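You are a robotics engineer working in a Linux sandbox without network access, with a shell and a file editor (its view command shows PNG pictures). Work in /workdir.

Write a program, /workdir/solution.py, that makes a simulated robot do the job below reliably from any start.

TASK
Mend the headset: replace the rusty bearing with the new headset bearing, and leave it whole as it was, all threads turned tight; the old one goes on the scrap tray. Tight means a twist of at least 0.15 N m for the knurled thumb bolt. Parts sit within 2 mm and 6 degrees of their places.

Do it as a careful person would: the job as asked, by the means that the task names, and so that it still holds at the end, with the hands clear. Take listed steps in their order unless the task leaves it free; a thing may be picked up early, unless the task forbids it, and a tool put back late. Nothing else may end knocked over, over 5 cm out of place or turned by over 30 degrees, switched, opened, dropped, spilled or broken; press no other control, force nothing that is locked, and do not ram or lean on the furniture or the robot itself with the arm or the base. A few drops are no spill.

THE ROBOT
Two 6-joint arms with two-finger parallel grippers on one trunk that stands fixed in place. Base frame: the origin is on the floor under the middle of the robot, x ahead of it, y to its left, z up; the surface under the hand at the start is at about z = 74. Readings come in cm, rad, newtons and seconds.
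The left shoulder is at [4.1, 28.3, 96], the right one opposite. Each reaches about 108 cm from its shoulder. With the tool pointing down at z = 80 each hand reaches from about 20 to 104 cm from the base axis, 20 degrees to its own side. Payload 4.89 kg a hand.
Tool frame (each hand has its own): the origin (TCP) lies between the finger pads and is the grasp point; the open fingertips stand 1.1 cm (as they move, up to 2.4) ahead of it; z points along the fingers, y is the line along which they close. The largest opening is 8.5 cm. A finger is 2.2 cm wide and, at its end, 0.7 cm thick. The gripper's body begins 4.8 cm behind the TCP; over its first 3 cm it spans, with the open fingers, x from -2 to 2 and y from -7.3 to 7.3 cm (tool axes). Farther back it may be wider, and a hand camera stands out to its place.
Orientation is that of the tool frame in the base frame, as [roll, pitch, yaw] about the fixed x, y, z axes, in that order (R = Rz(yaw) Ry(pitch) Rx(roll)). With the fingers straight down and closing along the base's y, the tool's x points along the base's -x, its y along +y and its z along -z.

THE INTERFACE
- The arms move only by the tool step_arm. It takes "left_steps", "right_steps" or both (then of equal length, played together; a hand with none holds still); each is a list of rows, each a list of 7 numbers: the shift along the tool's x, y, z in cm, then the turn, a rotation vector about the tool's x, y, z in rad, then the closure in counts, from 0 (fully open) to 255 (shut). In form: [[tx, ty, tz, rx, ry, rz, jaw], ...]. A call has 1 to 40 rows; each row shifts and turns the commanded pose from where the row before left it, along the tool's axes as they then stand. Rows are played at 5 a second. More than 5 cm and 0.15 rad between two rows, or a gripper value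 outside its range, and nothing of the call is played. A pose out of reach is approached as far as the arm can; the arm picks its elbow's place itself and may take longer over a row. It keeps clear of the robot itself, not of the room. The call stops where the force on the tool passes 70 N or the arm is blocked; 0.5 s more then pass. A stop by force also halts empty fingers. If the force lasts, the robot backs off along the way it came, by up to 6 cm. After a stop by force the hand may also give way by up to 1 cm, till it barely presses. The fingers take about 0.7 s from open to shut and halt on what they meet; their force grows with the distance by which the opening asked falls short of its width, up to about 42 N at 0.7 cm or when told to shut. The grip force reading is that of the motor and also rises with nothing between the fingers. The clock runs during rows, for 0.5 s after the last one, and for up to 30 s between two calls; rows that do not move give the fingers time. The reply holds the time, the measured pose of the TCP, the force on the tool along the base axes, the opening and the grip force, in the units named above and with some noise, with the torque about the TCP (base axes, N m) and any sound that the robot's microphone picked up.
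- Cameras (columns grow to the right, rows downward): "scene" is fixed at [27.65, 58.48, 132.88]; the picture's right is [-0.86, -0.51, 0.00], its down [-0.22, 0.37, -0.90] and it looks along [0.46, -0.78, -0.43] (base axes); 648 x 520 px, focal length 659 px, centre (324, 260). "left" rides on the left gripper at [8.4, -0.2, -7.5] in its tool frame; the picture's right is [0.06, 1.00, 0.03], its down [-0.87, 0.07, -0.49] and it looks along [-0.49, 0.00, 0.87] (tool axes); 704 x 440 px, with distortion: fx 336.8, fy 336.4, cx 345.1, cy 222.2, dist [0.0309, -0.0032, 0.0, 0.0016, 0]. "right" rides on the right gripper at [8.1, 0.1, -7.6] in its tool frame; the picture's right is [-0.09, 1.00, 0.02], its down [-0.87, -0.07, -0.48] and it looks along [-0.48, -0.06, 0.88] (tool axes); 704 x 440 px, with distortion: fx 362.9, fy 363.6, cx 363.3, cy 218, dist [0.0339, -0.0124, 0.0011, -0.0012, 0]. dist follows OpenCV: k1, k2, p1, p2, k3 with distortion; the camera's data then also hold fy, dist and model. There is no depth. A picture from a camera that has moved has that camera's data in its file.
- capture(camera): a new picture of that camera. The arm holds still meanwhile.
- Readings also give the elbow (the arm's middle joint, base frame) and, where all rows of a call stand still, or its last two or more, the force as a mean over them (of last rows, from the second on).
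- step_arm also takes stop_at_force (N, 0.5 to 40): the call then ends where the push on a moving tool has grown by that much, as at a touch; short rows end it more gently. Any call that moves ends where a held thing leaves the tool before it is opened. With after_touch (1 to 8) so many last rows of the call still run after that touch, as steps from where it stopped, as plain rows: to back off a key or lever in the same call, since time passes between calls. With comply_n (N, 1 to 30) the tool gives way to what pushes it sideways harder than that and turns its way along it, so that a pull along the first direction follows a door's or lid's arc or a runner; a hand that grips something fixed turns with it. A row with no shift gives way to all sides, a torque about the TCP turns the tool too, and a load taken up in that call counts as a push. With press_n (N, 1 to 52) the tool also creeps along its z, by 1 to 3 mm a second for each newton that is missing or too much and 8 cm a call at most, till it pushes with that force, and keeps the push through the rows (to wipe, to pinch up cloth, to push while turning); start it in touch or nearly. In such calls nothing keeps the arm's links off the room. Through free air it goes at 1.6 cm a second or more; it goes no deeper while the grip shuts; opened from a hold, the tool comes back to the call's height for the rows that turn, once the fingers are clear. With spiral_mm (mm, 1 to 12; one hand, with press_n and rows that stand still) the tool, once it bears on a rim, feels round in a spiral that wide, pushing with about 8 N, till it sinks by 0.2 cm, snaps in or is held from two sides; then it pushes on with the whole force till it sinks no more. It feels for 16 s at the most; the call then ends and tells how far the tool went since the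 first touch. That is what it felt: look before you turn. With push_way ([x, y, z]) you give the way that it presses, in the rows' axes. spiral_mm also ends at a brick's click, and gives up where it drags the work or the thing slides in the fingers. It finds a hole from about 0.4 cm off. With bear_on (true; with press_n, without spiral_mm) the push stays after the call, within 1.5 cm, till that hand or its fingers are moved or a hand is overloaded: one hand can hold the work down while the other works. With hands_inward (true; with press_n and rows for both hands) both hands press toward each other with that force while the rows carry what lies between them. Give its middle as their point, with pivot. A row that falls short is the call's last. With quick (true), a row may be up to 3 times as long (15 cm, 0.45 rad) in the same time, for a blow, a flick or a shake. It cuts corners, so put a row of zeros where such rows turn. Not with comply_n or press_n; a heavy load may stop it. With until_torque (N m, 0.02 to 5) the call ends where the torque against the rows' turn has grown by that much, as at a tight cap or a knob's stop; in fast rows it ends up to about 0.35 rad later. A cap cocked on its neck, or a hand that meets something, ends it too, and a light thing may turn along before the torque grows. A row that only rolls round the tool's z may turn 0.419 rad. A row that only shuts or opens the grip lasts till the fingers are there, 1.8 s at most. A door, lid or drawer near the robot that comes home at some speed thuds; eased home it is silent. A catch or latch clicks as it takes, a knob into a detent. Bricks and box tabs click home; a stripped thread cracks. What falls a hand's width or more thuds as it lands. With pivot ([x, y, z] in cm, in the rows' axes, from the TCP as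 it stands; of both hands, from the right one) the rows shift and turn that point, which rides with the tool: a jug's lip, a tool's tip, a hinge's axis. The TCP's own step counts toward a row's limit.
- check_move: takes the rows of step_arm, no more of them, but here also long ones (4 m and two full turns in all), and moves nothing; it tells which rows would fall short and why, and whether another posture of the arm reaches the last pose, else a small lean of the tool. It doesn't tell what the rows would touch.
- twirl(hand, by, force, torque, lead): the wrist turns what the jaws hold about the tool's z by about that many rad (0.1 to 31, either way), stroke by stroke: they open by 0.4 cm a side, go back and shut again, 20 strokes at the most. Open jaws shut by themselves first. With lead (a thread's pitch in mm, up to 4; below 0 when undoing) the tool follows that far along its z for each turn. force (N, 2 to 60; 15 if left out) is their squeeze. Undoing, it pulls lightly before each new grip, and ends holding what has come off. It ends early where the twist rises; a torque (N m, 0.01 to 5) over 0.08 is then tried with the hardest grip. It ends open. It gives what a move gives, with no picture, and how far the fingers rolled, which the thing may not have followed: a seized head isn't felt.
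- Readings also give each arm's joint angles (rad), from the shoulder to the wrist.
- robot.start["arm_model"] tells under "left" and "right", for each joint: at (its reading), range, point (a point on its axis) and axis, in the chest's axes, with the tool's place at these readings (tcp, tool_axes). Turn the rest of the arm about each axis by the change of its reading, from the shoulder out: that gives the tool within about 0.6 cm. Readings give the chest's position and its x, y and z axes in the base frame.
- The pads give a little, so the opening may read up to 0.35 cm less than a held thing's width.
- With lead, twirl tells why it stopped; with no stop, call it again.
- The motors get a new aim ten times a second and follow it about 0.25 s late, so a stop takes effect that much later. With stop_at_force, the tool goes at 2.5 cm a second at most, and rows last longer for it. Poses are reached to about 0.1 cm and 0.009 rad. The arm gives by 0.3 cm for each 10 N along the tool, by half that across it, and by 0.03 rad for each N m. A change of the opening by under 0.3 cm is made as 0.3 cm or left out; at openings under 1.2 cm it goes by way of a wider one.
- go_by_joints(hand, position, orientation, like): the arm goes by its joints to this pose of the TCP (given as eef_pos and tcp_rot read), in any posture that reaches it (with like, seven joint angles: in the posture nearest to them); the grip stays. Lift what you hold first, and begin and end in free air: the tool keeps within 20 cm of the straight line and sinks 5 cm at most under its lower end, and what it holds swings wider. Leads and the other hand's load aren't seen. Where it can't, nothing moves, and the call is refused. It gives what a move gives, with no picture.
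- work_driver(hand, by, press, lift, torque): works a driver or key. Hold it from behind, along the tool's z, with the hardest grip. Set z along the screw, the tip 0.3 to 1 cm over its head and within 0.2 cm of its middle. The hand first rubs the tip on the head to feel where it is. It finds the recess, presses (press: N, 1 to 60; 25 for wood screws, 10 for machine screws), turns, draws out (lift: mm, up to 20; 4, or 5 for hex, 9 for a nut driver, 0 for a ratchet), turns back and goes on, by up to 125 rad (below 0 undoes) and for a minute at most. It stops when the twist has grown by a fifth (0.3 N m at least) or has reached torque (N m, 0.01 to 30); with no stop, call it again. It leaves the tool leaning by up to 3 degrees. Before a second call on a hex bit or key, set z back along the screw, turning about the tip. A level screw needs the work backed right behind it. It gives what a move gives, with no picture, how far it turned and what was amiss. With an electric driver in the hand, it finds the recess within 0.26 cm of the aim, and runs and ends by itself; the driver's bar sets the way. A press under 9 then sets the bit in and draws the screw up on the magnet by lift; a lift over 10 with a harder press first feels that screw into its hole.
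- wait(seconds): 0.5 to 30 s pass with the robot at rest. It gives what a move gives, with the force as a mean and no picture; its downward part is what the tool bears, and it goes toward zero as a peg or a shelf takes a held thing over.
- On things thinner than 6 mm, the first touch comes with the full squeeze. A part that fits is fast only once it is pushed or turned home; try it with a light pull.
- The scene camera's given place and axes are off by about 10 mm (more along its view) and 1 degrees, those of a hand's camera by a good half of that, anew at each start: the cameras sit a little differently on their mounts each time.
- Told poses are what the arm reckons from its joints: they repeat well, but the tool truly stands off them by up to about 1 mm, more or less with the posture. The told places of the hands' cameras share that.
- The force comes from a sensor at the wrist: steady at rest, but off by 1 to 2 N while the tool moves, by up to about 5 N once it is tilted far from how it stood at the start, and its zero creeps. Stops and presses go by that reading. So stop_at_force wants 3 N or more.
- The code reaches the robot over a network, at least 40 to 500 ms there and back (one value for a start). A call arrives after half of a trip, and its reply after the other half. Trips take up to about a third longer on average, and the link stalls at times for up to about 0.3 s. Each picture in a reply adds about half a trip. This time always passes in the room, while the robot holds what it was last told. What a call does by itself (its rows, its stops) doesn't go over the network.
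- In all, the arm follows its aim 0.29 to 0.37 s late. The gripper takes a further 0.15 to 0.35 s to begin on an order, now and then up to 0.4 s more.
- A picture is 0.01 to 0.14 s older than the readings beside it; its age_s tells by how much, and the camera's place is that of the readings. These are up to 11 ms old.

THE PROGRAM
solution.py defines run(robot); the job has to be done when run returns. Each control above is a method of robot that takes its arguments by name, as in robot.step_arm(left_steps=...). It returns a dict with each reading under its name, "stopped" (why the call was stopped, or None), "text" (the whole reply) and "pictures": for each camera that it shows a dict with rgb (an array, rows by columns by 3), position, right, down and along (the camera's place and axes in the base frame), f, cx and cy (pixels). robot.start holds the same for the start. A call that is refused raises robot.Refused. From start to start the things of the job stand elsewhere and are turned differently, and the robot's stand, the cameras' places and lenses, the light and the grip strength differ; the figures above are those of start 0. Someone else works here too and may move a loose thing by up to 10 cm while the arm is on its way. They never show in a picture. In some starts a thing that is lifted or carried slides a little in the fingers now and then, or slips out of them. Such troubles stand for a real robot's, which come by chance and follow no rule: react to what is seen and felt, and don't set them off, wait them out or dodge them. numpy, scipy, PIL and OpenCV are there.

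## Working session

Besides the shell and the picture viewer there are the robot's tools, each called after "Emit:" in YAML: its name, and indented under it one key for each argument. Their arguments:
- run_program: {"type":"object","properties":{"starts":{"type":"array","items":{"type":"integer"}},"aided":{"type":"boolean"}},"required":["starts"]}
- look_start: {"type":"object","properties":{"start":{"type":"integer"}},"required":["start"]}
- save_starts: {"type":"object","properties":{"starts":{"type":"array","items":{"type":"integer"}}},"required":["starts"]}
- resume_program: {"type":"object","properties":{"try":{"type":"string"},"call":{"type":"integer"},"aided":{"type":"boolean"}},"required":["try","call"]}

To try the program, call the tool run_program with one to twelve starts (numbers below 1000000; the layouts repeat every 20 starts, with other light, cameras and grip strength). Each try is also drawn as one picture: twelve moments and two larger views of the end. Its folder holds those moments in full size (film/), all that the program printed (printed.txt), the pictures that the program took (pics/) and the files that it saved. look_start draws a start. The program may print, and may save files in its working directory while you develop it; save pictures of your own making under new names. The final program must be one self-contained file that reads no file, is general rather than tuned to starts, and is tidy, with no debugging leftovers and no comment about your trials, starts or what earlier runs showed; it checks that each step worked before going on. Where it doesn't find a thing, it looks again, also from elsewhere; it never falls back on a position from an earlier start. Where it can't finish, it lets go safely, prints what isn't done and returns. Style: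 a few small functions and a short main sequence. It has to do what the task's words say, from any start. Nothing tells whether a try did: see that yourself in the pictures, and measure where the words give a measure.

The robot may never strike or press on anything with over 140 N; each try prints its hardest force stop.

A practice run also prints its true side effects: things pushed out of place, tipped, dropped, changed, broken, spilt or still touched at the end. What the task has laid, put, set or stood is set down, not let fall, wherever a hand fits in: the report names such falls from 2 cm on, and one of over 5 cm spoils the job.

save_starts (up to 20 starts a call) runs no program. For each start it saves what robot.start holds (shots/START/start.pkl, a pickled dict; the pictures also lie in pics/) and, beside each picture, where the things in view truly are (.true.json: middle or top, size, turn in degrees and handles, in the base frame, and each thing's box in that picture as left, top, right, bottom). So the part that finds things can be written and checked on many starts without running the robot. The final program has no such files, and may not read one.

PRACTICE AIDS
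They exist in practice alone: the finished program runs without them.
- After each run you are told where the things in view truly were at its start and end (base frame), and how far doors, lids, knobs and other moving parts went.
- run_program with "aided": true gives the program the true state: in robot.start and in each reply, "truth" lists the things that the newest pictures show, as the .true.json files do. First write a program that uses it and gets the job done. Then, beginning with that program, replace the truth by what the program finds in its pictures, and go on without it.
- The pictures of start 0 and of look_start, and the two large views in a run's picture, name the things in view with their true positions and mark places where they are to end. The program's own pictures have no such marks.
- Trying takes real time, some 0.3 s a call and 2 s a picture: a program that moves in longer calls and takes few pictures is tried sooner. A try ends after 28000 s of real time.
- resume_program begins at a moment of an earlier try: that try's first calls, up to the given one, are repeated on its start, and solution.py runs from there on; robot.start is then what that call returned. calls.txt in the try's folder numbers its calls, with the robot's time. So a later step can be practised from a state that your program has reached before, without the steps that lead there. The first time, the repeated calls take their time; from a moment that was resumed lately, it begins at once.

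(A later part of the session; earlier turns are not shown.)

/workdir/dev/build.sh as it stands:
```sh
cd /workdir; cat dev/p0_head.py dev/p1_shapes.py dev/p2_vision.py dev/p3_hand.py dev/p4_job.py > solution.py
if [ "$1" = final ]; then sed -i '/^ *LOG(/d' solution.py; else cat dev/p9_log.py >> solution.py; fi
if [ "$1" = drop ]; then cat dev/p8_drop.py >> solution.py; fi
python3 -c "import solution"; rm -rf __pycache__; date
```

```bash
cd /workdir && cat dev/p4_job.py; cat dev/p9_log.py
```

```text
# ---------------------------------------------------------------- finding things

def feel_top(hand, top, gap, reach):
    """By how much a thing stands higher than top, as felt with the fingertips at this opening."""
    place = top + fingertip(gap) * UP
    hand.set_gap(gap)
    need(hand.move(place + reach * UP, speed=2.5, stop_at_force=6) and hand.feel(place[2] - reach),
         'the top of the headset is not where it was expected')
    return hand.place[2] - place[2]


def survey(hand, stand, aside, lean, headings):
    """Calibrate the hand's camera on the headset and fix the stand's pose; gives a wide view of the bench."""
    views = [hand.look_from(stand[:3] + [*aside, 39], tool_axes(0, lean))]
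    views += [hand.look_from(stand[:3] + (BOLT_TOP + 9) * UP, tool_axes(heading)) for heading in headings]
    pictures = [view.picture for view in views]
    stand = np.r_[calibrate(pictures, stand, False)[1][:2], stand[2:]]
    stand[2] += feel_top(hand, stand[:3] + BOLT_TOP * UP, 0, 2.2)
    hand.let_go(4.8)
    hand.fix, stand, share = calibrate(pictures, stand, True)
    need(share > 0.5, 'the pictures of the headset do not agree')
    views = [View(picture, hand.fix) for picture in pictures]
    hand.stand = max((stand + [0, 0, 0, turn] for turn in (0, 90, -90, -180)), key=lambda pose: sum(
        len(edges(view, part.shape, pose + [0, 0, part.seat, 0], 2)[0])
        for view in views for part in (BAR_STEM, HEAD_TUBE)))
    LOG('survey', hand.fix, hand.stand, share)
    return views[0]


def find_headset(hand):
    """Find the fork stand and its board, looking from several places if need be."""
    for x, y in [(52, -14), (42, -28), (58, 0), (42, -4), (60, -34)]:
        view = hand.look_from([x, y, 116], tool_axes(0))
        stand, share = fit(view, PLATE, [np.array([x + 8, y, 75.2, -90])], 25, 0.3)
        with suppress(Trouble):
            need(share > 0.3, 'the fork stand is not in view')
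            view = survey(hand, stand, (-4, (y + 14) / 3 - 4), -12, (0, 150, 75))
            hand.board, share = fit(view, BOARD, [np.r_[hand.stand[:3], -90]], 8, 0.5)
            LOG('board', hand.board, share)
            if share > 0.4:
                return
    raise Trouble('the headset and its board were not found')


def seat_of(hand, part):
    return hand.stand + [0, 0, part.seat, 0]


def rest_of(hand, part):
    return np.r_[placed(part.rest, hand.board), hand.stand[3]]


def on_fork(hand, pose):
    return pose[2] > hand.stand[2] + 4


def others(hand, shape):
    """The solids of the fork and of all parts but this one, each filled down to its foot."""
    return [placed(solid, hand.stand) for solid in FORK] + [
        placed(np.vstack([solid, solid * [1, 1, 0]]), pose)
        for part, pose in hand.places.items() if part.shape is not shape for solid in part.shape.solids]


def roomy(hand, shape, stances):
    """The first stance, led by the tool's place and axes, that is in reach and keeps the hand off other things."""
    solids = [*others(hand, shape), placed(PLATE.solids[0], hand.stand), *(placed(s, hand.board) for s in GROUND)]
    hulls = [ConvexHull(solid).equations for solid in solids]
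    for place, axes, *more in stances:
        balls = HAND_BALLS[:, :3] @ axes.T + place
        room = min(((balls @ faces[:, :3].T + faces[:, 3]).max(1) - HAND_BALLS[:, 3]).min() for faces in hulls)
        if room > 0 and axes[2, 2] < -0.74 and hand.reaches(place, axes):
            return place, axes, *more
    raise Trouble(f'there is no room for the hand at the {shape.name}')


TURNS = sorted(range(-165, 166, 15), key=abs)


def altitude(hand, pose):
    """The height of a pose over the plate, the board or the table, whichever is under it."""
    for shape, base in ((PLATE, hand.stand), (BOARD, hand.board)):
        if (abs((pose[:3] - base[:3]) @ spin(base[3])) < shape.solids[0].max(0))[:2].all():
            return pose[2] - hand.stand[2] - shape.height
    return pose[2] - hand.stand[2] - TABLE


def recognise(hand, shape, guess, reach, enough):
    """Poses that fit a new picture: as guessed, upright on the table, board or plate, or tipped over there."""
    view = hand.look(others(hand, shape))
    upright = [np.r_[guess[:2], hand.stand[2] + floor, guess[3]] for floor in (TABLE, 0, PLATE.height)]
    postures = [(shape, [guess[:4]], np.inf), (shape, upright, 0.5)]
    if shape in FALLEN:
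        look, lift, most, tilt = FALLEN[shape]
        postures.append((look, [np.r_[pose + [0, 0, lift, 0], tilt] for pose in upright], most))
    for look, guesses, most in postures[len(guess) - 4:]:
        pose, share = fit(view, look, guesses, reach, 0.1 + reach / 500, lambda p: -0.5 < altitude(hand, p) < most)
        LOG('see', reach, shape.name, pose, share, TRUE(hand, shape))
        if share > enough:
            yield pose


def sightings(hand, shape, guess):
    """Poses at which the thing seems to be, as seen from one high place after another."""
    for aside in ([0, 0], [8, 6], [-9, 0], [0, -14], [0, 12]):
        hand.travel(np.r_[(guess[:2] + 2 * hand.stand[:2]) / 3 + aside, hand.stand[2] + 29], tool_axes(hand.heading))
        yield from recognise(hand, shape, guess, 24, 0.5)


def locate(hand, shape, guess):
    """The pose of a thing as seen from close by, or None; if it is not at the guess, it is sought all around."""
    choices = [tool_axes(hand.heading + turn, lean) for lean, turn in product((0, 20, LEAN), TURNS)]
    for near in chain([guess], sightings(hand, shape, guess)):
        with suppress(Trouble):
            tips = placed([0, 0, shape.height], near) + 4 * UP
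            place, axes = roomy(hand, shape, [(tips - 2.1 * axes[:, 2], axes) for axes in choices])
            need(hand.travel(place + 0.5 * UP, axes, stop_at_force=8), 'the way down is not free')
            for pose in recognise(hand, shape, near, 2.5, 0.62):
                return pose
    return None


def find(hand, part):
    """Note where a part is that has left the fork; one that was lost near the steerer may have slid down it."""
    last = hand.places[part]
    pose = None if on_fork(hand, last) else locate(hand, part.shape, last)
    need(pose is not None or apart(last, hand.stand) < 3, f'the {part.shape.name} was not found')
    hand.places[part] = seat_of(hand, part) if pose is None else pose
    return hand.places[part]


def follow_stand(hand):
    """Take it into account if the stand has been nudged."""
    hand.travel(hand.stand[:3] + 27 * UP, tool_axes(hand.heading))
    pose, share = refine(hand.look(), PLATE, hand.stand)
    LOG('follow', pose - hand.stand, share)
    if share > 0.5 and apart(pose, hand.stand) > 0.12:
        hand.stand = pose


def twist_of(hand, part):
    """By how much a part on the fork is turned out of line, as seen from both its sides."""
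    above = hand.stand[:3] + (BOLT_TOP + 9) * UP
    hand.travel(above, tool_axes(hand.heading))
    views = [hand.look_from(above, tool_axes(heading)) for heading in (150, 0)]
    fits = [max((refine(view, part.shape, seat_of(hand, part) + [0, 0, 0, turn]) for turn in range(-24, 25, 8)),
                key=lambda found: found[1]) for view in views]
    LOG('twist', part.shape.name, *(np.r_[pose - seat_of(hand, part), share] for pose, share in fits))
    need(min(share for _, share in fits) > 0.2, f'the {part.shape.name} is not seen on the fork')
    return np.mean([pose[3] for pose, _ in fits]) - hand.stand[3]


# ---------------------------------------------------------------- handling the parts

def grips(hand, part, pose):
    """Ways to take the part, the usual one first: the tool's place and axes, and the axes to carry it upright."""
    tips, keyed, tipped = placed([0, 0, part.hold], pose), part.shape.period > 0, len(pose) > 4
    frame = spin(*pose[3:]) @ spin(180) if keyed or tipped else spin(hand.heading)
    for lean, turn in product((part.lean, 28, 0, LEAN, -LEAN), (0, 180, -20, 20) if keyed or tipped else TURNS):
        axes = frame @ tool_axes(turn, lean)
        corner = [0.95 * np.sign(lean), 0, fingertip(part.width) + 0.12 * bool(lean)]
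        yield tips - axes @ corner, axes, tool_axes(hand.heading + turn * keyed, lean)


def grip(hand, part, pose):
    """Bring the open fingers round the part and shut them."""
    ways = grips(hand, part, pose)
    place, axes, load_axes = next(ways) if on_fork(hand, pose) else roomy(hand, part.shape, ways)
    hand.set_gap(part.width + 1.4)
    if apart(place, hand.aim) > 2.5 or np.abs(axes - hand.axes).max() > 0.3:
        need(hand.travel(place + 5 * UP, axes), f'the {part.shape.name} is out of reach')
    hand.ease(place, axes)
    LOG('grip', part.shape.name, ANGLES(axes, hand), hand.place - place)
    need(np.linalg.norm(hand.place - place) < 0.5, f'the fingers do not get round the {part.shape.name}')
    hand.hold(part, pose[:3], load_axes)


def take(hand, part):
    """Find the part, grip it and lift it a little; false if it lay or is held in an unusual way."""
    pose = find(hand, part)
    grip(hand, part, pose)
    if not hand.to_height(hand.aim[2] + 1.5, 1.5, stop_at_force=22):
        hand.let_go(part.width)
        raise Trouble(f'the {part.shape.name} does not lift')
    return len(pose) == 4 and np.allclose(hand.load_axes, tool_axes(hand.heading, part.lean))


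SEARCH = [radius * np.array([np.cos(a), np.sin(a), 0]) for radius, count in ((0, 1), (0.11, 6), (0.22, 12), (0.33, 18))
          for a in np.arange(count) * 2 * np.pi / count]


def pass_ledge(hand, ledge, axes, depth):
    """Get the held part to this depth under the place of the hand at which it can catch.

    A part in a firm grip is rubbed round on the ledge; any other is lifted and tried a little aside.
    """
    part = hand.load
    for aside in SEARCH[:2] if part.firm else SEARCH:
        hand.ease(ledge + aside + 0.25 * UP, axes)
        before = np.inf
        while before - hand.place[2] > 0.04 and ledge[2] - hand.place[2] < depth:
            before = hand.place[2]
            hand.feel(ledge[2] - depth - 0.3)
        LOG('ledge', part.shape.name, hand.place - ledge, TRUTH(hand, part))
        if part.firm and ledge[2] - hand.place[2] < depth:
            hand.press(10, 3, spiral_mm=4)
            LOG('spiral', part.shape.name, hand.place - ledge, TRUTH(hand, part))
        if ledge[2] - hand.place[2] >= depth:
            return
        need(ledge[2] - hand.place[2] < 0.3, f'the {part.shape.name} is cocked')
        hand.to_height(ledge[2] + 0.8, 3)
    raise Trouble(f'the {part.shape.name} does not go on')


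def put(hand, target, ledges):
    """Carry the held part to the target, lower it past the ledges till it bears, and let go."""
    part, slack = hand.load, hand.load.slack if ledges else 0.6
    ways = [(target[:3] - axes @ hand.foot, axes) for axes in (spin(turn) @ hand.load_axes for turn in TURNS)]
    home, axes = ways[0] if on_fork(hand, target) or part.shape.period else roomy(hand, part.shape, ways)
    if apart(home, hand.place) > 1 or np.abs(axes - hand.axes).max() > 0.1:
        need(hand.travel(home + (max(ledges, default=2) + 1.5) * UP, axes), 'the place is out of reach')
    for ledge in ledges:
        if hand.place[2] - home[2] > max(ledge - 0.7, slack):
            pass_ledge(hand, home + ledge * UP, axes, min(0.7, ledge - slack))
    for force in (0, 12, 18) if ledges else (0,):
        if force:
            hand.press(force, 8)
        if hand.place[2] > home[2] + 0.8:
            hand.to_height(home[2] + 0.5, 2.5, stop_at_force=8)
        need(hand.feel(home[2] - 1), f'nothing was felt under the {part.shape.name}')
        LOG('down', part.shape.name, force, hand.place - home, TRUTH(hand, part))
        if hand.place[2] < home[2] + slack:
            hand.places[part] = target
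            return hand.let_go(part.width)
    raise Trouble(f'the {part.shape.name} does not go home')


def put_aside(hand):
    """Set down at its rest whatever the hand still holds."""
    if hand.load:
        put(hand, rest_of(hand, hand.load), hand.load.rest_ledges)


def shift(hand, part, target_of, ledges):
    """Bring the part to its target; after a mishap, find it again and begin with a fresh grip."""
    for attempt in range(7):
        try:
            if attempt:
                put_aside(hand)
                follow_stand(hand)
            need(hand.load or take(hand, part), f'the {part.shape.name} is not held straight')
            return put(hand, target_of(hand, part), ledges)
        except Trouble as trouble:
            complaint = str(trouble)
            LOG('TROUBLE', complaint, TRUTH(hand, part))
    raise Trouble(complaint)


def park(hand, part):
    shift(hand, part, rest_of, part.rest_ledges)


def mount(hand, part):
    shift(hand, part, seat_of, part.ledges)


def align(hand, part):
    """Turn a part on the fork till it is in line with the stand."""
    for _ in range(4):
        twist = twist_of(hand, part)
        if abs(twist) < 2.5:
            return
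        grip(hand, part, seat_of(hand, part) + [0, 0, 0, twist])
        hand.move(hand.aim, hand.load_axes, rest=1)
        hand.let_go(part.width)
    raise Trouble(f'the {part.shape.name} does not stay in line')


# ---------------------------------------------------------------- the steps of the job

def look_around(left, right):
    """Let each hand learn where the headset is, and note where its parts are."""
    left.move(left.home, tool_axes(0))
    find_headset(right)
    right.heading = right.stand[3] + 180
    right.places.update({part: seat_of(right, part) for part in (THUMB_BOLT, *STACK, OLD_BEARING)})
    guess = rest_of(right, THUMB_BOLT) + [0, 0, *THUMB_BOLT.rest_ledges, 0]
    hole = locate(right, HOLDER, guess)
    need(hole is not None and np.linalg.norm(hole - guess) < 2, 'the holder for the thumb bolt was not found')
    left.board = right.board = right.board + hole - guess
    right.withdraw()
    survey(left, right.stand, (6, 14), 0, (40, -110, -35))
    left.heading = -22
    left.withdraw()


def twirl_bolt(hand, by, **options):
    """Centre the fingers on the thumb bolt and twirl it; gives why that stopped, and how far it went in rad."""
    hand.set_gap(4)
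    need(hand.ease(seat_of(hand, THUMB_BOLT)[:3] + (THUMB_BOLT.hold + fingertip(THUMB_BOLT.width)) * UP),
         'the fingers do not get round the thumb bolt')
    hand.note(hand.robot.twirl(hand=hand.side, by=by, force=30, lead=float(np.sign(by)), **options))
    LOG('twirl', hand.reply['stopped'], hand.reply['fingers rolled'], hand.reply['strokes'], TRUTH(hand, THUMB_BOLT))
    return hand.reply['stopped'] or '', abs(hand.reply['fingers rolled'])


def unscrew(hand, thread=35.5):
    """Undo the thumb bolt, whose thread is this many rad long, and draw it out."""
    hand.travel(hand.stand[:3] + (BOLT_TOP + 4) * UP, tool_axes(hand.heading))
    seat = seat_of(hand, THUMB_BOLT)[:3]
    for _ in range(8):
        why, rolled = twirl_bolt(hand, -25)
        thread -= rolled
        if 'come off' in why or thread < 0:
            with suppress(Trouble):  # if the bolt is lost here, it is sought when it is to be parked
                hand.hold(THUMB_BOLT, seat + (0.5 if 'come off' in why else 0.05) * UP, tool_axes(hand.heading))
                if not hand.to_height(hand.aim[2] + 2.5, 1, stop_at_force=18):
                    continue
            return
    raise Trouble('the thumb bolt does not come off')


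def tighten(hand):
    """Screw the thumb bolt in till it no longer turns, and feel that its head is as low as it was."""
    hand.travel(hand.stand[:3] + (BOLT_TOP + 4) * UP, tool_axes(hand.heading))
    for _ in range(9):
        why, rolled = twirl_bolt(hand, 25, torque=0.3)
        if 'torque' in why and rolled < 2:
            hand.let_go(THUMB_BOLT.width)
            proud = feel_top(hand, hand.stand[:3] + BOLT_TOP * UP, 0, 0.9)
            LOG('top', proud)
            hand.to_height(hand.aim[2] + 1)
            if proud < 0.13:
                return
    raise Trouble('the thumb bolt is not tight')


def scrap_old_bearing(hand):
    """Carry the rusty bearing to the tray, till it is seen to lie there."""
    def tray_floors():
        return (tray + [0, 0, 0.4, 0] for tray in sightings(hand, TRAY, hand.stand + [30, 15, TABLE, 0]))

    for _ in range(7):
        floor = next(tray_floors(), None)
        need(floor is not None, 'the scrap tray was not found')
        with suppress(Trouble):
            if not hand.load:
                take(hand, OLD_BEARING)
            put(hand, floor, ())
        if not hand.load and any(apart(pose, floor) < 3.5 for floor in tray_floors()
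                                 for pose in recognise(hand, RUSTY, floor, 3, 0.55)):
            return
    raise Trouble('the rusty bearing is not on the scrap tray')


def change_bearing(hand):
    new = next(sightings(hand, BEARING, hand.stand + [19, 14, 0.8, 0]), None)
    need(new is not None, 'the new bearing was not found')
    hand.places[NEW_BEARING] = new
    scrap_old_bearing(hand)
    mount(hand, NEW_BEARING)


def press_tube_home(hand):
    """The head tube is a push fit on the bearing: press on its top with the fingertips."""
    top = seat_of(hand, BEARING_COVER)[:3]
    for force in (30, 40, 50, 50, None):
        proud = feel_top(hand, top, 3.6, 0.9)
        LOG('tube top', proud, hand.gap, TRUTH(hand, HEAD_TUBE))
        if proud < 0.14:
            return hand.to_height(hand.aim[2] + 1)
        need(force, 'the head tube does not go home on the bearing')
        hand.press(force, 15)
        hand.to_height(hand.aim[2] + 1.2 + 0.06 * force, rest=2)  # the arm first springs back


def mend(left, right):
    look_around(left, right)
    unscrew(right)
    for part in (THUMB_BOLT, *STACK):
        park(right, part)
    right.withdraw()
    change_bearing(left)
    left.withdraw()
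    mount(right, HEAD_TUBE)
    press_tube_home(right)
    mount(right, BEARING_COVER)
    mount(right, SPACER_RING)
    align(right, HEAD_TUBE)
    for part in (BAR_STEM, TOP_CAP, THUMB_BOLT):
        mount(right, part)
    align(right, BAR_STEM)
    tighten(right)
    for part in (BAR_STEM, HEAD_TUBE):
        need(abs(twist_of(right, part)) < 6, f'the {part.shape.name} turned as the bolt was tightened')


def run(robot):
    places = {}
    left, right = Hand(robot, 'left', (42, 30, 112), places), Hand(robot, 'right', (42, -48, 112), places)
    try:
        mend(left, right)
        print('The headset is mended.')
    except (Trouble, robot.Refused) as trouble:
        print(f'The headset is not mended: {trouble}.')
    for hand in (left, right):
        with suppress(Trouble, robot.Refused):
            put_aside(hand)
        with suppress(Trouble, robot.Refused):
            hand.set_gap(max(hand.gap, 6))
            if hand.stand is not None:
                hand.withdraw()


import pickle as _pickle
_events, _lines, _count = [], [], [0]
def LOG(*a):
    np.set_printoptions(precision=2, suppress=True, linewidth=200)
    _lines.append(f'{_count[0]} ' + ' '.join(f'{x:.2f}' if isinstance(x, float) else str(x) for x in a))
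class _Logged:
    def __init__(s, robot): s._r = robot; s.start = robot.start; s.Refused = robot.Refused
    def __getattr__(s, name):
        def call(**kw):
            r = getattr(s._r, name)(**kw); _count[0] += 1
            _events.append((_count[0], name, kw, {k: v for k, v in r.items() if k != 'pictures'}, {c: {k: v for k, v in p.items() if k != 'rgb'} for c, p in r.get('pictures', {}).items()}))
            return r
        return call
_run = run
def run(robot):
    try:
        _run(_Logged(robot))
    finally:
        _pickle.dump(_events, open('events.pkl', 'wb')); open('log.txt', 'w').write('\n'.join(_lines) + '\n')
_TRUE = {'top cap': 'top cap', 'stem': 'handlebar stem', 'spacer': 'headset spacer', 'bearing cover': 'bearing cover', 'head tube': 'head tube', 'new bearing': 'headset bearing', 'rusty bearing': 'rusty', 'thumb bolt': 'knurled'}
def TRUTH(hand, part):
    return ' '.join(f"T{t.get('centre')} y{t.get('yaw'):.0f} t{t.get('tilt')}".replace(', ', ',') for t in hand.reply.get('truth', []) if t['name'].startswith(_TRUE[part.shape.name]))
def TRUE(hand, shape):
    ts = _events[-1][3].get('truth', [])
    return ' '.join(f"T{t.get('centre')} y{t.get('yaw'):.0f} t{t.get('tilt')}".replace(', ', ',') for t in ts if t['name'].startswith(_TRUE.get(shape.name, shape.name)))
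_need = need
def need(condition, complaint):
    if not condition: LOG('NEED', complaint)
    _need(condition, complaint)
def ANGLES(axes, hand):
    return np.round([np.degrees(np.arctan2(-axes[0, 1], axes[1, 1])) - hand.heading, np.degrees(np.arcsin(-axes[2, 0]))])
```

```bash
cd /workdir && bash dev/build.sh && tail -5 solution.py
```

```text
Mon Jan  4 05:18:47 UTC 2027
def need(condition, complaint):
    if not condition: LOG('NEED', complaint)
    _need(condition, complaint)
def ANGLES(axes, hand):
    return np.round([np.degrees(np.arctan2(-axes[0, 1], axes[1, 1])) - hand.heading, np.degrees(np.arcsin(-axes[2, 0]))])
```

Emit:
run_program:
  starts: [120,121,122,123,124,125,126,127,128,129,130,131]
  aided: false

```text
start 120: the program ran to its end; ended at 1217 s after 405 calls; force stops 0; side effects: none; picture: runs/016_start120/film.png
truly, at the start (base frame, cm): headset bearing middle [82.9, 2.2, 76.0], turned 86.0 degrees; head tube middle [63.3, -5.4, 84.1], turned -105.0 degrees; bearing cover middle [62.9, -7.0, 89.1], turned -105.0 degrees; headset spacer middle [62.9, -7.0, 90.1], turned -105.0 degrees; handlebar stem middle [62.4, -9.1, 92.7], turned -105.0 degrees; top cap middle [62.9, -7.0, 94.7], turned -105.0 degrees; knurled thumb bolt middle [62.9, -7.0, 94.8], turned -105.0 degrees; scrap tray middle [95.1, 8.4, 75.0], turned -115.0 degrees; fork stand middle [62.9, -7.0, 84.7], turned -105.0 degrees; headset board middle [61.8, -8.0, 75.8], turned -89.0 degrees
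truly, at the end (base frame, cm): headset bearing middle [63.0, -7.0, 79.8], turned 86.0 degrees; head tube middle [63.4, -5.4, 84.1], turned -105.0 degrees; bearing cover middle [63.0, -7.0, 89.1], turned -105.0 degrees; handlebar stem middle [62.4, -9.1, 92.7], turned -104.0 degrees; top cap middle [63.0, -7.0, 94.7], turned -106.0 degrees; knurled thumb bolt middle [62.9, -7.0, 94.8], turned -104.0 degrees; rusty bearing middle [95.2, 8.0, 74.4], turned -105.0 degrees; scrap tray middle [95.1, 8.4, 75.0], turned -115.0 degrees
The headset is mended.

start 121: the program ran to its end; ended at 1282 s after 419 calls; force stops 0; side effects: none; picture: runs/016_start121/film.png
truly, at the start (base frame, cm): headset bearing middle [74.0, -9.9, 76.9], turned 89.0 degrees; head tube middle [52.5, -21.7, 85.0], turned -77.0 degrees; bearing cover middle [52.8, -23.3, 89.9], turned -77.0 degrees; headset spacer middle [52.8, -23.3, 91.0], turned -77.0 degrees; handlebar stem middle [53.3, -25.4, 93.6], turned -77.0 degrees; top cap middle [52.8, -23.3, 95.5], turned -77.0 degrees; knurled thumb bolt middle [52.8, -23.3, 95.7], turned -77.0 degrees; scrap tray middle [95.2, -7.1, 75.8], turned -178.0 degrees; fork stand middle [52.8, -23.3, 85.5], turned -77.0 degrees
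truly, at the end (base frame, cm): headset bearing middle [52.8, -23.3, 80.7], turned 89.0 degrees; head tube middle [52.5, -21.7, 85.0], turned -78.0 degrees; bearing cover middle [52.9, -23.3, 89.9], turned -78.0 degrees; headset spacer middle [52.9, -23.3, 91.0], turned -77.0 degrees; handlebar stem middle [53.3, -25.4, 93.6], turned -77.0 degrees; top cap middle [52.8, -23.3, 95.5], turned -81.0 degrees; knurled thumb bolt middle [52.8, -23.3, 95.7], turned 105.0 degrees; rusty bearing middle [95.0, -6.7, 75.3], turned -77.0 degrees; scrap tray middle [95.2, -6.9, 75.8], turned -178.0 degrees; fork stand middle [52.8, -23.3, 85.5], turned -77.0 degrees; headset board middle [50.9, -25.0, 76.6], turned -94.0 degrees
The headset is mended.

start 122: the program ran to its end; ended at 1206 s after 469 calls; force stops 0; side effects: none; picture: runs/016_start122/film.png
truly, at the start (base frame, cm): headset bearing middle [80.9, 5.5, 76.3], turned 95.0 degrees; head tube middle [64.5, -8.1, 84.4], turned -91.0 degrees; bearing cover middle [64.5, -9.8, 89.3], turned -91.0 degrees; headset spacer middle [64.5, -9.8, 90.4], turned -91.0 degrees; handlebar stem middle [64.5, -11.9, 93.0], turned -91.0 degrees; top cap middle [64.5, -9.8, 94.9], turned -91.0 degrees; knurled thumb bolt middle [64.5, -9.8, 95.1], turned -91.0 degrees; scrap tray middle [96.4, 9.9, 75.2], turned -161.0 degrees
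truly, at the end (base frame, cm): headset bearing middle [64.5, -9.7, 80.1], turned 94.0 degrees; head tube middle [64.6, -8.1, 84.4], turned -91.0 degrees; handlebar stem middle [64.5, -11.9, 93.0], turned -90.0 degrees; top cap middle [64.5, -9.7, 94.9], turned -106.0 degrees; knurled thumb bolt middle [64.5, -9.7, 95.1], turned -86.0 degrees; rusty bearing middle [96.4, 9.9, 74.7], turned -91.0 degrees; scrap tray middle [96.4, 9.9, 75.2], turned -161.0 degrees
The headset is mended.

start 123: the program ran to its end; ended at 1101 s after 404 calls; force stops 0; side effects: none; picture: runs/016_start123/film.png
truly, at the start (base frame, cm): headset bearing middle [76.1, 0.6, 76.4], turned 95.0 degrees; head tube middle [60.7, -10.5, 84.5], turned -85.0 degrees; bearing cover middle [60.9, -12.1, 89.5], turned -85.0 degrees; headset spacer middle [60.9, -12.1, 90.5], turned -85.0 degrees; handlebar stem middle [61.1, -14.3, 93.1], turned -85.0 degrees; top cap middle [60.9, -12.1, 95.1], turned -85.0 degrees; knurled thumb bolt middle [60.9, -12.1, 95.2], turned -85.0 degrees; scrap tray middle [79.9, 16.0, 75.4], turned 110.0 degrees; fork stand middle [60.9, -12.1, 85.1], turned -85.0 degrees
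truly, at the end (base frame, cm): headset bearing middle [60.9, -12.1, 80.2], turned 94.0 degrees; head tube middle [60.7, -10.5, 84.5], turned -85.0 degrees; bearing cover middle [60.9, -12.1, 89.5], turned -85.0 degrees; headset spacer middle [60.9, -12.1, 90.5], turned -84.0 degrees; handlebar stem middle [61.1, -14.3, 93.1], turned -84.0 degrees; rusty bearing middle [79.8, 16.1, 74.8], turned -86.0 degrees; scrap tray middle [79.9, 16.0, 75.4], turned 110.0 degrees
The headset is mended.

start 124: the program ran to its end; ended at 1160 s after 405 calls; force stops 0; side effects: none; picture: runs/016_start124/film.png
truly, at the start (base frame, cm): headset bearing middle [72.0, 3.9, 76.0], turned 88.0 degrees; head tube middle [51.2, -9.0, 84.1], turned -109.0 degrees; bearing cover middle [50.7, -10.6, 89.0], turned -109.0 degrees; headset spacer middle [50.7, -10.6, 90.1], turned -109.0 degrees; handlebar stem middle [50.0, -12.6, 92.7], turned -109.0 degrees; top cap middle [50.7, -10.6, 94.6], turned -109.0 degrees; knurled thumb bolt middle [50.7, -10.6, 94.8], turned -109.0 degrees; scrap tray middle [85.4, 4.7, 75.0], turned -132.0 degrees; headset leaflet middle [83.2, -41.4, 86.9], turned -83.0 degrees
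truly, at the end (base frame, cm): headset bearing middle [50.6, -10.5, 79.8], turned 87.0 degrees; head tube middle [51.2, -9.0, 84.1], turned -109.0 degrees; bearing cover middle [50.7, -10.5, 89.0], turned -107.0 degrees; headset spacer middle [50.7, -10.5, 90.1], turned -101.0 degrees; handlebar stem middle [50.0, -12.6, 92.7], turned -110.0 degrees; top cap middle [50.7, -10.5, 94.6], turned -108.0 degrees; knurled thumb bolt middle [50.7, -10.5, 94.8], turned 43.0 degrees; rusty bearing middle [86.0, 4.1, 74.4], turned -109.0 degrees; scrap tray middle [85.4, 4.7, 75.0], turned -132.0 degrees; yellow cycling jersey middle [56.0, -66.5, 77.2], its own corners (two of the hem, then the upper outer ends) [[58.2, -72.6, 73.8], [53.7, -67.4, 73.8], [57.4, -56.0, 73.8], [60.0, -64.2, 73.8]], the middle of its top edge [58.2, -65.0, 81.3], 17% lying open
The headset is mended.

start 125: the program ran to its end; ended at 1417 s after 521 calls; force stops 0; side effects: none; picture: runs/016_start125/film.png
truly, at the start (base frame, cm): headset bearing middle [76.9, 3.6, 75.4], turned 87.0 degrees; head tube middle [56.7, -5.9, 83.5], turned -79.0 degrees; bearing cover middle [57.0, -7.5, 88.4], turned -79.0 degrees; headset spacer middle [57.0, -7.5, 89.4], turned -79.0 degrees; handlebar stem middle [57.4, -9.6, 92.0], turned -79.0 degrees; top cap middle [57.0, -7.5, 94.0], turned -79.0 degrees; knurled thumb bolt middle [57.0, -7.5, 94.1], turned -79.0 degrees; scrap tray middle [88.4, 8.1, 74.3], turned 150.0 degrees
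truly, at the end (base frame, cm): headset bearing middle [57.1, -7.5, 79.2], turned 81.0 degrees; head tube middle [43.3, -24.1, 78.9], turned -79.0 degrees; bearing cover middle [45.0, 5.7, 74.7], turned -79.0 degrees; headset spacer middle [43.9, -1.8, 74.8], turned -79.0 degrees; handlebar stem middle [43.8, -12.3, 76.2], turned -79.0 degrees; top cap middle [53.3, -26.4, 74.8], turned -78.0 degrees; knurled thumb bolt middle [62.3, -25.5, 76.7], turned -78.0 degrees; scrap tray middle [94.4, 9.2, 74.3], turned 150.0 degrees; yellow cycling jersey middle [59.7, -66.5, 76.5], its own corners (two of the hem, then the upper outer ends) [[61.9, -72.6, 73.1], [57.4, -67.4, 73.1], [61.3, -56.0, 73.1], [63.8, -64.3, 73.1]], the middle of its top edge [61.9, -65.1, 80.7], 17% lying open
The headset is not mended: the head tube does not go on.

start 126: the program ran to its end; ended at 1146 s after 399 calls; force stops 0; side effects: none; picture: runs/016_start126/film.png
truly, at the start (base frame, cm): headset bearing middle [79.0, -1.5, 77.2], turned 93.0 degrees; head tube middle [60.8, -8.9, 85.3], turned -92.0 degrees; bearing cover middle [60.8, -10.6, 90.2], turned -92.0 degrees; headset spacer middle [60.8, -10.6, 91.3], turned -92.0 degrees; handlebar stem middle [60.7, -12.7, 93.9], turned -92.0 degrees; top cap middle [60.8, -10.6, 95.8], turned -92.0 degrees; knurled thumb bolt middle [60.8, -10.6, 96.0], turned -92.0 degrees; scrap tray middle [91.6, 12.5, 76.2], turned -124.0 degrees
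truly, at the end (base frame, cm): headset bearing middle [60.7, -10.6, 81.0], turned 93.0 degrees; head tube middle [60.9, -8.9, 85.3], turned -93.0 degrees; bearing cover middle [60.8, -10.6, 90.2], turned -93.0 degrees; headset spacer middle [60.8, -10.6, 91.3], turned -93.0 degrees; handlebar stem middle [60.6, -12.7, 93.9], turned -93.0 degrees; top cap middle [60.7, -10.6, 95.8], turned -92.0 degrees; knurled thumb bolt middle [60.8, -10.6, 96.0], turned 53.0 degrees; rusty bearing middle [91.5, 12.4, 75.6], turned -93.0 degrees; scrap tray middle [91.6, 12.5, 76.2], turned -124.0 degrees
The headset is mended.

start 127: the program ran to its end; ended at 1309 s after 406 calls; force stops 0; side effects: none; picture: runs/016_start127/film.png
truly, at the start (base frame, cm): headset bearing middle [76.4, -1.6, 76.3], turned 90.0 degrees; head tube middle [58.9, -8.6, 84.4], turned -64.0 degrees; bearing cover middle [59.6, -10.1, 89.3], turned -64.0 degrees; headset spacer middle [59.6, -10.1, 90.4], turned -64.0 degrees; handlebar stem middle [60.6, -12.0, 93.0], turned -64.0 degrees; top cap middle [59.6, -10.1, 94.9], turned -64.0 degrees; knurled thumb bolt middle [59.6, -10.1, 95.1], turned -64.0 degrees; scrap tray middle [91.0, 6.7, 75.3], turned -42.0 degrees; fork stand middle [59.6, -10.1, 85.0], turned -64.0 degrees; headset board middle [56.8, -13.3, 76.1], turned -79.0 degrees
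truly, at the end (base frame, cm): headset bearing middle [59.6, -10.1, 80.1], turned 105.0 degrees; head tube middle [58.9, -8.6, 84.4], turned -64.0 degrees; bearing cover middle [59.7, -10.1, 89.3], turned -64.0 degrees; headset spacer middle [59.7, -10.0, 90.4], turned -59.0 degrees; handlebar stem middle [60.6, -12.0, 93.0], turned -63.0 degrees; top cap middle [59.7, -10.1, 94.9], turned -61.0 degrees; knurled thumb bolt middle [59.6, -10.1, 95.1], turned 116.0 degrees; rusty bearing middle [91.1, 6.7, 74.7], turned -64.0 degrees; scrap tray middle [91.0, 6.7, 75.3], turned -42.0 degrees
The headset is mended.

start 128: the program ran to its end; ended at 1183 s after 432 calls; force stops 0; side effects: none; picture: runs/016_start128/film.png
truly, at the start (base frame, cm): headset bearing middle [76.8, 8.1, 76.7], turned 91.0 degrees; head tube middle [60.7, -3.2, 84.8], turned -97.0 degrees; bearing cover middle [60.5, -4.8, 89.7], turned -97.0 degrees; headset spacer middle [60.5, -4.8, 90.7], turned -97.0 degrees; handlebar stem middle [60.2, -6.9, 93.3], turned -97.0 degrees; top cap middle [60.5, -4.8, 95.3], turned -97.0 degrees; knurled thumb bolt middle [60.5, -4.8, 95.4], turned -97.0 degrees; scrap tray middle [89.2, 10.6, 75.6], turned 165.0 degrees; fork stand middle [60.5, -4.8, 85.3], turned -97.0 degrees
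truly, at the end (base frame, cm): headset bearing middle [60.5, -4.8, 80.5], turned 91.0 degrees; head tube middle [60.7, -3.1, 84.8], turned -97.0 degrees; bearing cover middle [60.5, -4.7, 89.7], turned -101.0 degrees; headset spacer middle [60.5, -4.7, 90.7], turned -97.0 degrees; handlebar stem middle [60.2, -6.9, 93.3], turned -98.0 degrees; top cap middle [60.5, -4.8, 95.3], turned -97.0 degrees; knurled thumb bolt middle [60.5, -4.8, 95.4], turned -95.0 degrees; rusty bearing middle [89.2, 10.6, 75.1], turned -98.0 degrees; scrap tray middle [89.2, 10.6, 75.6], turned 165.0 degrees; yellow cycling jersey middle [64.6, -63.1, 77.8], its own corners (two of the hem, then the upper outer ends) [[67.2, -69.0, 74.5], [62.4, -64.1, 74.4], [65.5, -52.5, 74.5], [68.5, -60.6, 74.4]], the middle of its top edge [66.8, -61.4, 82.0], 17% lying open
The headset is mended.

start 129: the program ran to its end; ended at 1090 s after 399 calls; force stops 0; side effects: none; picture: runs/016_start129/film.png
truly, at the start (base frame, cm): headset bearing middle [72.0, 10.9, 77.3], turned 90.0 degrees; head tube middle [54.8, -2.4, 85.4], turned -106.0 degrees; bearing cover middle [54.3, -4.0, 90.3], turned -106.0 degrees; handlebar stem middle [53.7, -6.1, 94.0], turned -106.0 degrees; top cap middle [54.3, -4.1, 95.9], turned -106.0 degrees; knurled thumb bolt middle [54.3, -4.0, 96.1], turned -106.0 degrees; scrap tray middle [86.3, 14.6, 76.2], turned -135.0 degrees; fork stand middle [54.3, -4.0, 85.9], turned -106.0 degrees; headset leaflet middle [80.0, -18.8, 88.2], turned -87.0 degrees
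truly, at the end (base frame, cm): headset bearing middle [54.3, -4.0, 81.1], turned 90.0 degrees; head tube middle [54.8, -2.4, 85.4], turned -105.0 degrees; bearing cover middle [54.3, -4.0, 90.3], turned -106.0 degrees; handlebar stem middle [53.7, -6.1, 94.0], turned -106.0 degrees; rusty bearing middle [86.4, 14.6, 75.7], turned -105.0 degrees; scrap tray middle [86.3, 14.6, 76.2], turned -135.0 degrees; yellow cycling jersey middle [58.5, -60.0, 78.4], its own corners (two of the hem, then the upper outer ends) [[61.0, -66.0, 75.1], [56.3, -60.9, 75.1], [59.6, -49.4, 75.1], [62.4, -57.5, 75.0]], the middle of its top edge [60.6, -58.4, 82.6], 17% lying open
The headset is mended.

start 130: the program ran to its end; ended at 1156 s after 350 calls; force stops 0; side effects: none; picture: runs/016_start130/film.png
truly, at the start (base frame, cm): headset bearing middle [87.7, 0.6, 77.2], turned 88.0 degrees; head tube middle [69.6, -9.2, 85.3], turned -74.0 degrees; bearing cover middle [70.0, -10.8, 90.2], turned -74.0 degrees; headset spacer middle [70.0, -10.8, 91.2], turned -74.0 degrees; handlebar stem middle [70.6, -12.8, 93.8], turned -74.0 degrees; top cap middle [70.0, -10.8, 95.8], turned -74.0 degrees; knurled thumb bolt middle [70.0, -10.8, 95.9], turned -74.0 degrees; scrap tray middle [98.4, 9.7, 76.1], turned 92.0 degrees
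truly, at the end (base frame, cm): headset bearing middle [87.7, 0.6, 77.2], turned 88.0 degrees; head tube middle [69.6, -9.1, 85.3], turned -74.0 degrees; bearing cover middle [70.0, -10.7, 90.2], turned -74.0 degrees; headset spacer middle [70.0, -10.7, 91.2], turned -74.0 degrees; handlebar stem middle [70.6, -12.8, 93.8], turned -74.0 degrees; top cap middle [70.1, -10.7, 95.8], turned -75.0 degrees; knurled thumb bolt middle [75.4, -28.3, 80.3], turned 151.0 degrees; scrap tray middle [98.4, 9.7, 76.1], turned 92.0 degrees
The headset is not mended: the thumb bolt does not go home.

start 131: the program ran to its end; ended at 1225 s after 415 calls; force stops 0; side effects: none; picture: runs/016_start131/film.png
truly, at the start (base frame, cm): headset bearing middle [82.1, 10.8, 76.5], turned 97.0 degrees; head tube middle [65.0, -6.8, 84.6], turned -66.0 degrees; bearing cover middle [65.7, -8.3, 89.5], turned -66.0 degrees; headset spacer middle [65.7, -8.3, 90.5], turned -66.0 degrees; handlebar stem middle [66.6, -10.3, 93.1], turned -66.0 degrees; top cap middle [65.7, -8.3, 95.1], turned -66.0 degrees; knurled thumb bolt middle [65.7, -8.3, 95.2], turned -66.0 degrees; scrap tray middle [91.3, 11.8, 75.4], turned 116.0 degrees
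truly, at the end (base frame, cm): headset bearing middle [65.7, -8.3, 80.3], turned 97.0 degrees; head tube middle [65.1, -6.7, 84.6], turned -67.0 degrees; bearing cover middle [65.7, -8.2, 89.5], turned -72.0 degrees; headset spacer middle [65.7, -8.2, 90.5], turned -72.0 degrees; handlebar stem middle [66.6, -10.2, 93.1], turned -66.0 degrees; top cap middle [65.7, -8.2, 95.1], turned -67.0 degrees; knurled thumb bolt middle [65.7, -8.3, 95.2], turned 76.0 degrees; rusty bearing middle [91.2, 11.8, 74.9], turned -66.0 degrees; scrap tray middle [91.3, 11.8, 75.4], turned 116.0 degrees
The headset is mended.
```

```bash
cd /workdir; for s in 120 121 122 123 124 125 126 127 128 129 130 131; do echo "== $s"; grep -E "TROUBLE|NEED" runs/016_start$s/log.txt | cut -c1-120 | head -12; done; echo; cat runs/016_start130/log.txt | cut -c1-150 | head -70
```

```text
== 120
== 121
== 122
292 TROUBLE the spacer slipped out of the hand 
301 TROUBLE the spacer was not gripped 
320 NEED the spacer is not held straight
320 TROUBLE the spacer is not held straight 
== 123
== 124
== 125
143 TROUBLE the head tube slipped out of the hand 
154 TROUBLE the head tube slipped out of the hand 
235 TROUBLE the head tube slipped out of the hand 
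274 TROUBLE the head tube does not go on 
322 TROUBLE the head tube does not go on 
368 TROUBLE the head tube does not go on 
416 TROUBLE the head tube does not go on 
463 TROUBLE the head tube does not go on 
509 TROUBLE the head tube does not go on 
== 126
== 127
== 128
== 129
== 130
58 TROUBLE the thumb bolt slipped out of the hand 
80 NEED the way down is not free
115 NEED the way down is not free
119 NEED the way down is not free
131 NEED the thumb bolt was not found
131 TROUBLE the thumb bolt was not found 
190 NEED the way down is not free
202 NEED the thumb bolt was not found
202 TROUBLE the thumb bolt was not found 
249 NEED the way down is not free
265 NEED the way down is not free
277 NEED the thumb bolt was not found
== 131
129 TROUBLE the bearing cover slipped out of the hand 

16 survey [-0.7  -0.24  0.85 -0.57  0.5  -0.17] [ 70.02 -10.71  76.03 -73.9 ] 0.76
16 board [ 66.84 -12.79  76.03 -88.93] 0.77
20 see 2.50 bolt holder [ 74.99 -28.59  79.03 -73.9 ] 1.00 
35 survey [ 0.32 -0.2   0.83 -0.49  0.   -0.41] [ 69.95 -10.86  75.86 -74.21] 0.78
42 twirl None -13.61 6 
47 twirl None -12.57 5 
52 twirl it has come off its thread and is still held -9.43 4 
53 hold thumb bolt [-0.01  0.03  5.12] 2.53
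58 TROUBLE the thumb bolt slipped out of the hand 
60 follow [-0.01 -0.02  0.   -0.07] 0.92
64 see 2.50 thumb bolt [ 75.34 -26.51  76.03 -73.9 ] 0.00 
64 see 2.50 thumb bolt [ 74.99 -28.84  74.83 -73.9 ] 0.00 
64 see 2.50 thumb bolt [ 75.85 -30.37  76.31 -89.28  71.  ] 0.17 
67 see 24 thumb bolt [ 74.97 -20.19  76.03 -73.9 ] 1.00 
71 see 2.50 thumb bolt [ 75.54 -22.3   76.03 -73.9 ] 0.33 
71 see 2.50 thumb bolt [ 75.54 -22.3   76.03 -73.9 ] 0.33 
71 see 2.50 thumb bolt [  76.33  -20.     76.31 -129.74   71.  ] 0.17 
71 see 24 thumb bolt [ 74.97 -20.19  76.03 -73.9 ] 1.00 
76 see 2.50 thumb bolt [ 75.96 -22.12  76.03 -73.9 ] 0.38 
76 see 2.50 thumb bolt [ 75.96 -22.12  76.03 -73.9 ] 0.38 
76 see 2.50 thumb bolt [  76.26  -20.01   76.31 -125.83   71.  ] 0.18 
76 see 24 thumb bolt [ 69.35 -13.6   77.59  42.47  71.  ] 0.74 
80 NEED the way down is not free
83 see 24 thumb bolt [ 75.68 -19.68  76.03 -73.9 ] 1.00 
87 see 2.50 thumb bolt [ 76.09 -21.94  76.03 -73.9 ] 0.33 
87 see 2.50 thumb bolt [ 76.09 -21.94  76.03 -73.9 ] 0.33 
87 see 2.50 thumb bolt [  75.96  -19.08   75.11 -118.08   71.  ] 0.00 
87 see 24 thumb bolt [ 75.68 -19.68  76.03 -73.9 ] 1.00 
92 see 2.50 thumb bolt [ 76.14 -22.04  76.03 -73.9 ] 0.38 
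92 see 2.50 thumb bolt [ 76.14 -22.04  76.03 -73.9 ] 0.38 
92 see 2.50 thumb bolt [ 73.36 -17.15  76.31 -58.21  71.  ] 0.57 
92 see 24 thumb bolt [ 66.99 -12.89  77.59   7.97  71.  ] 0.43 
95 see 24 thumb bolt [ 74.16 -20.21  76.03 -73.9 ] 0.98 
99 see 2.50 thumb bolt [ 75.76 -22.16  76.03 -73.9 ] 0.35 
99 see 2.50 thumb bolt [ 75.76 -22.16  76.03 -73.9 ] 0.35 
99 see 2.50 thumb bolt [  75.93  -19.66   76.31 -110.58   71.  ] 0.17 
99 see 24 thumb bolt [ 74.16 -20.21  76.03 -73.9 ] 0.98 
104 see 2.50 thumb bolt [ 75.79 -22.15  76.03 -73.9 ] 0.33 
104 see 2.50 thumb bolt [ 75.79 -22.15  76.03 -73.9 ] 0.33 
104 see 2.50 thumb bolt [  76.28  -20.08   76.31 -130.13   71.  ] 0.24 
104 see 24 thumb bolt [ 70.4  -13.31  77.59  27.2   71.  ] 0.47 
107 see 24 thumb bolt [ 74.95 -21.42  76.03 -73.9 ] 0.94 
111 see 2.50 thumb bolt [ 75.55 -21.38  76.03 -73.9 ] 0.50 
111 see 2.50 thumb bolt [ 75.55 -21.38  76.03 -73.9 ] 0.50 
111 see 2.50 thumb bolt [  76.1   -19.73   76.31 -130.09   71.  ] 0.23 
111 see 24 thumb bolt [ 74.95 -21.42  76.03 -73.9 ] 0.94 
115 NEED the way down is not free
115 see 24 thumb bolt [ 67.1   -9.05  77.59 -60.91  71.  ] 0.78 
119 NEED the way down is not free
122 see 24 thumb bolt [ 75.   -19.16  76.03 -73.9 ] 0.77 
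126 see 2.50 thumb bolt [ 72.61 -18.06  76.03 -73.9 ] 0.15 
126 see 2.50 thumb bolt [ 72.61 -18.06  76.03 -73.9 ] 0.15 
126 see 2.50 thumb bolt [  75.95  -19.66   76.31 -116.68   71.  ] 0.20 
126 see 24 thumb bolt [ 75.   -19.16  76.03 -73.9 ] 0.77 
131 see 2.50 thumb bolt [ 72.93 -18.85  76.03 -73.9 ] 0.15 
131 see 2.50 thumb bolt [ 72.93 -18.85  76.03 -73.9 ] 0.15 
131 see 2.50 thumb bolt [ 73.48 -17.11  76.31 -60.82  71.  ] 0.55 
131 see 24 thumb bolt [  72.25  -12.34   77.59 -248.42   71.  ] 0.75 
131 NEED the thumb bolt was not found
131 TROUBLE the thumb bolt was not found 
134 follow [ 0.03 -0.01  0.   -0.06] 0.94
138 see 2.50 thumb bolt [ 75.44 -26.51  76.03 -73.9 ] 0.00 
138 see 2.50 thumb bolt [ 75.23 -26.09  74.83 -73.9 ] 0.00 
138 see 2.50 thumb bolt [ 75.86 -30.4   76.31 -88.01  71.  ] 0.17 
141 see 24 thumb bolt [ 74.98 -20.18  76.03 -73.9 ] 1.00 
145 see 2.50 thumb bolt [ 75.98 -22.13  76.03 -73.9 ] 0.33 
145 see 2.50 thumb bolt [ 75.98 -22.13  76.03 -73.9 ] 0.33 
145 see 2.50 thumb bolt [  76.3   -20.09   76.31 -131.89   71.  ] 0.15 
145 see 24 thumb bolt [ 74.98 -20.18  76.03 -73.9 ] 1.00 
150 see 2.50 thumb bolt [ 75.99 -22.12  76.03 -73.9 ] 0.33 
```

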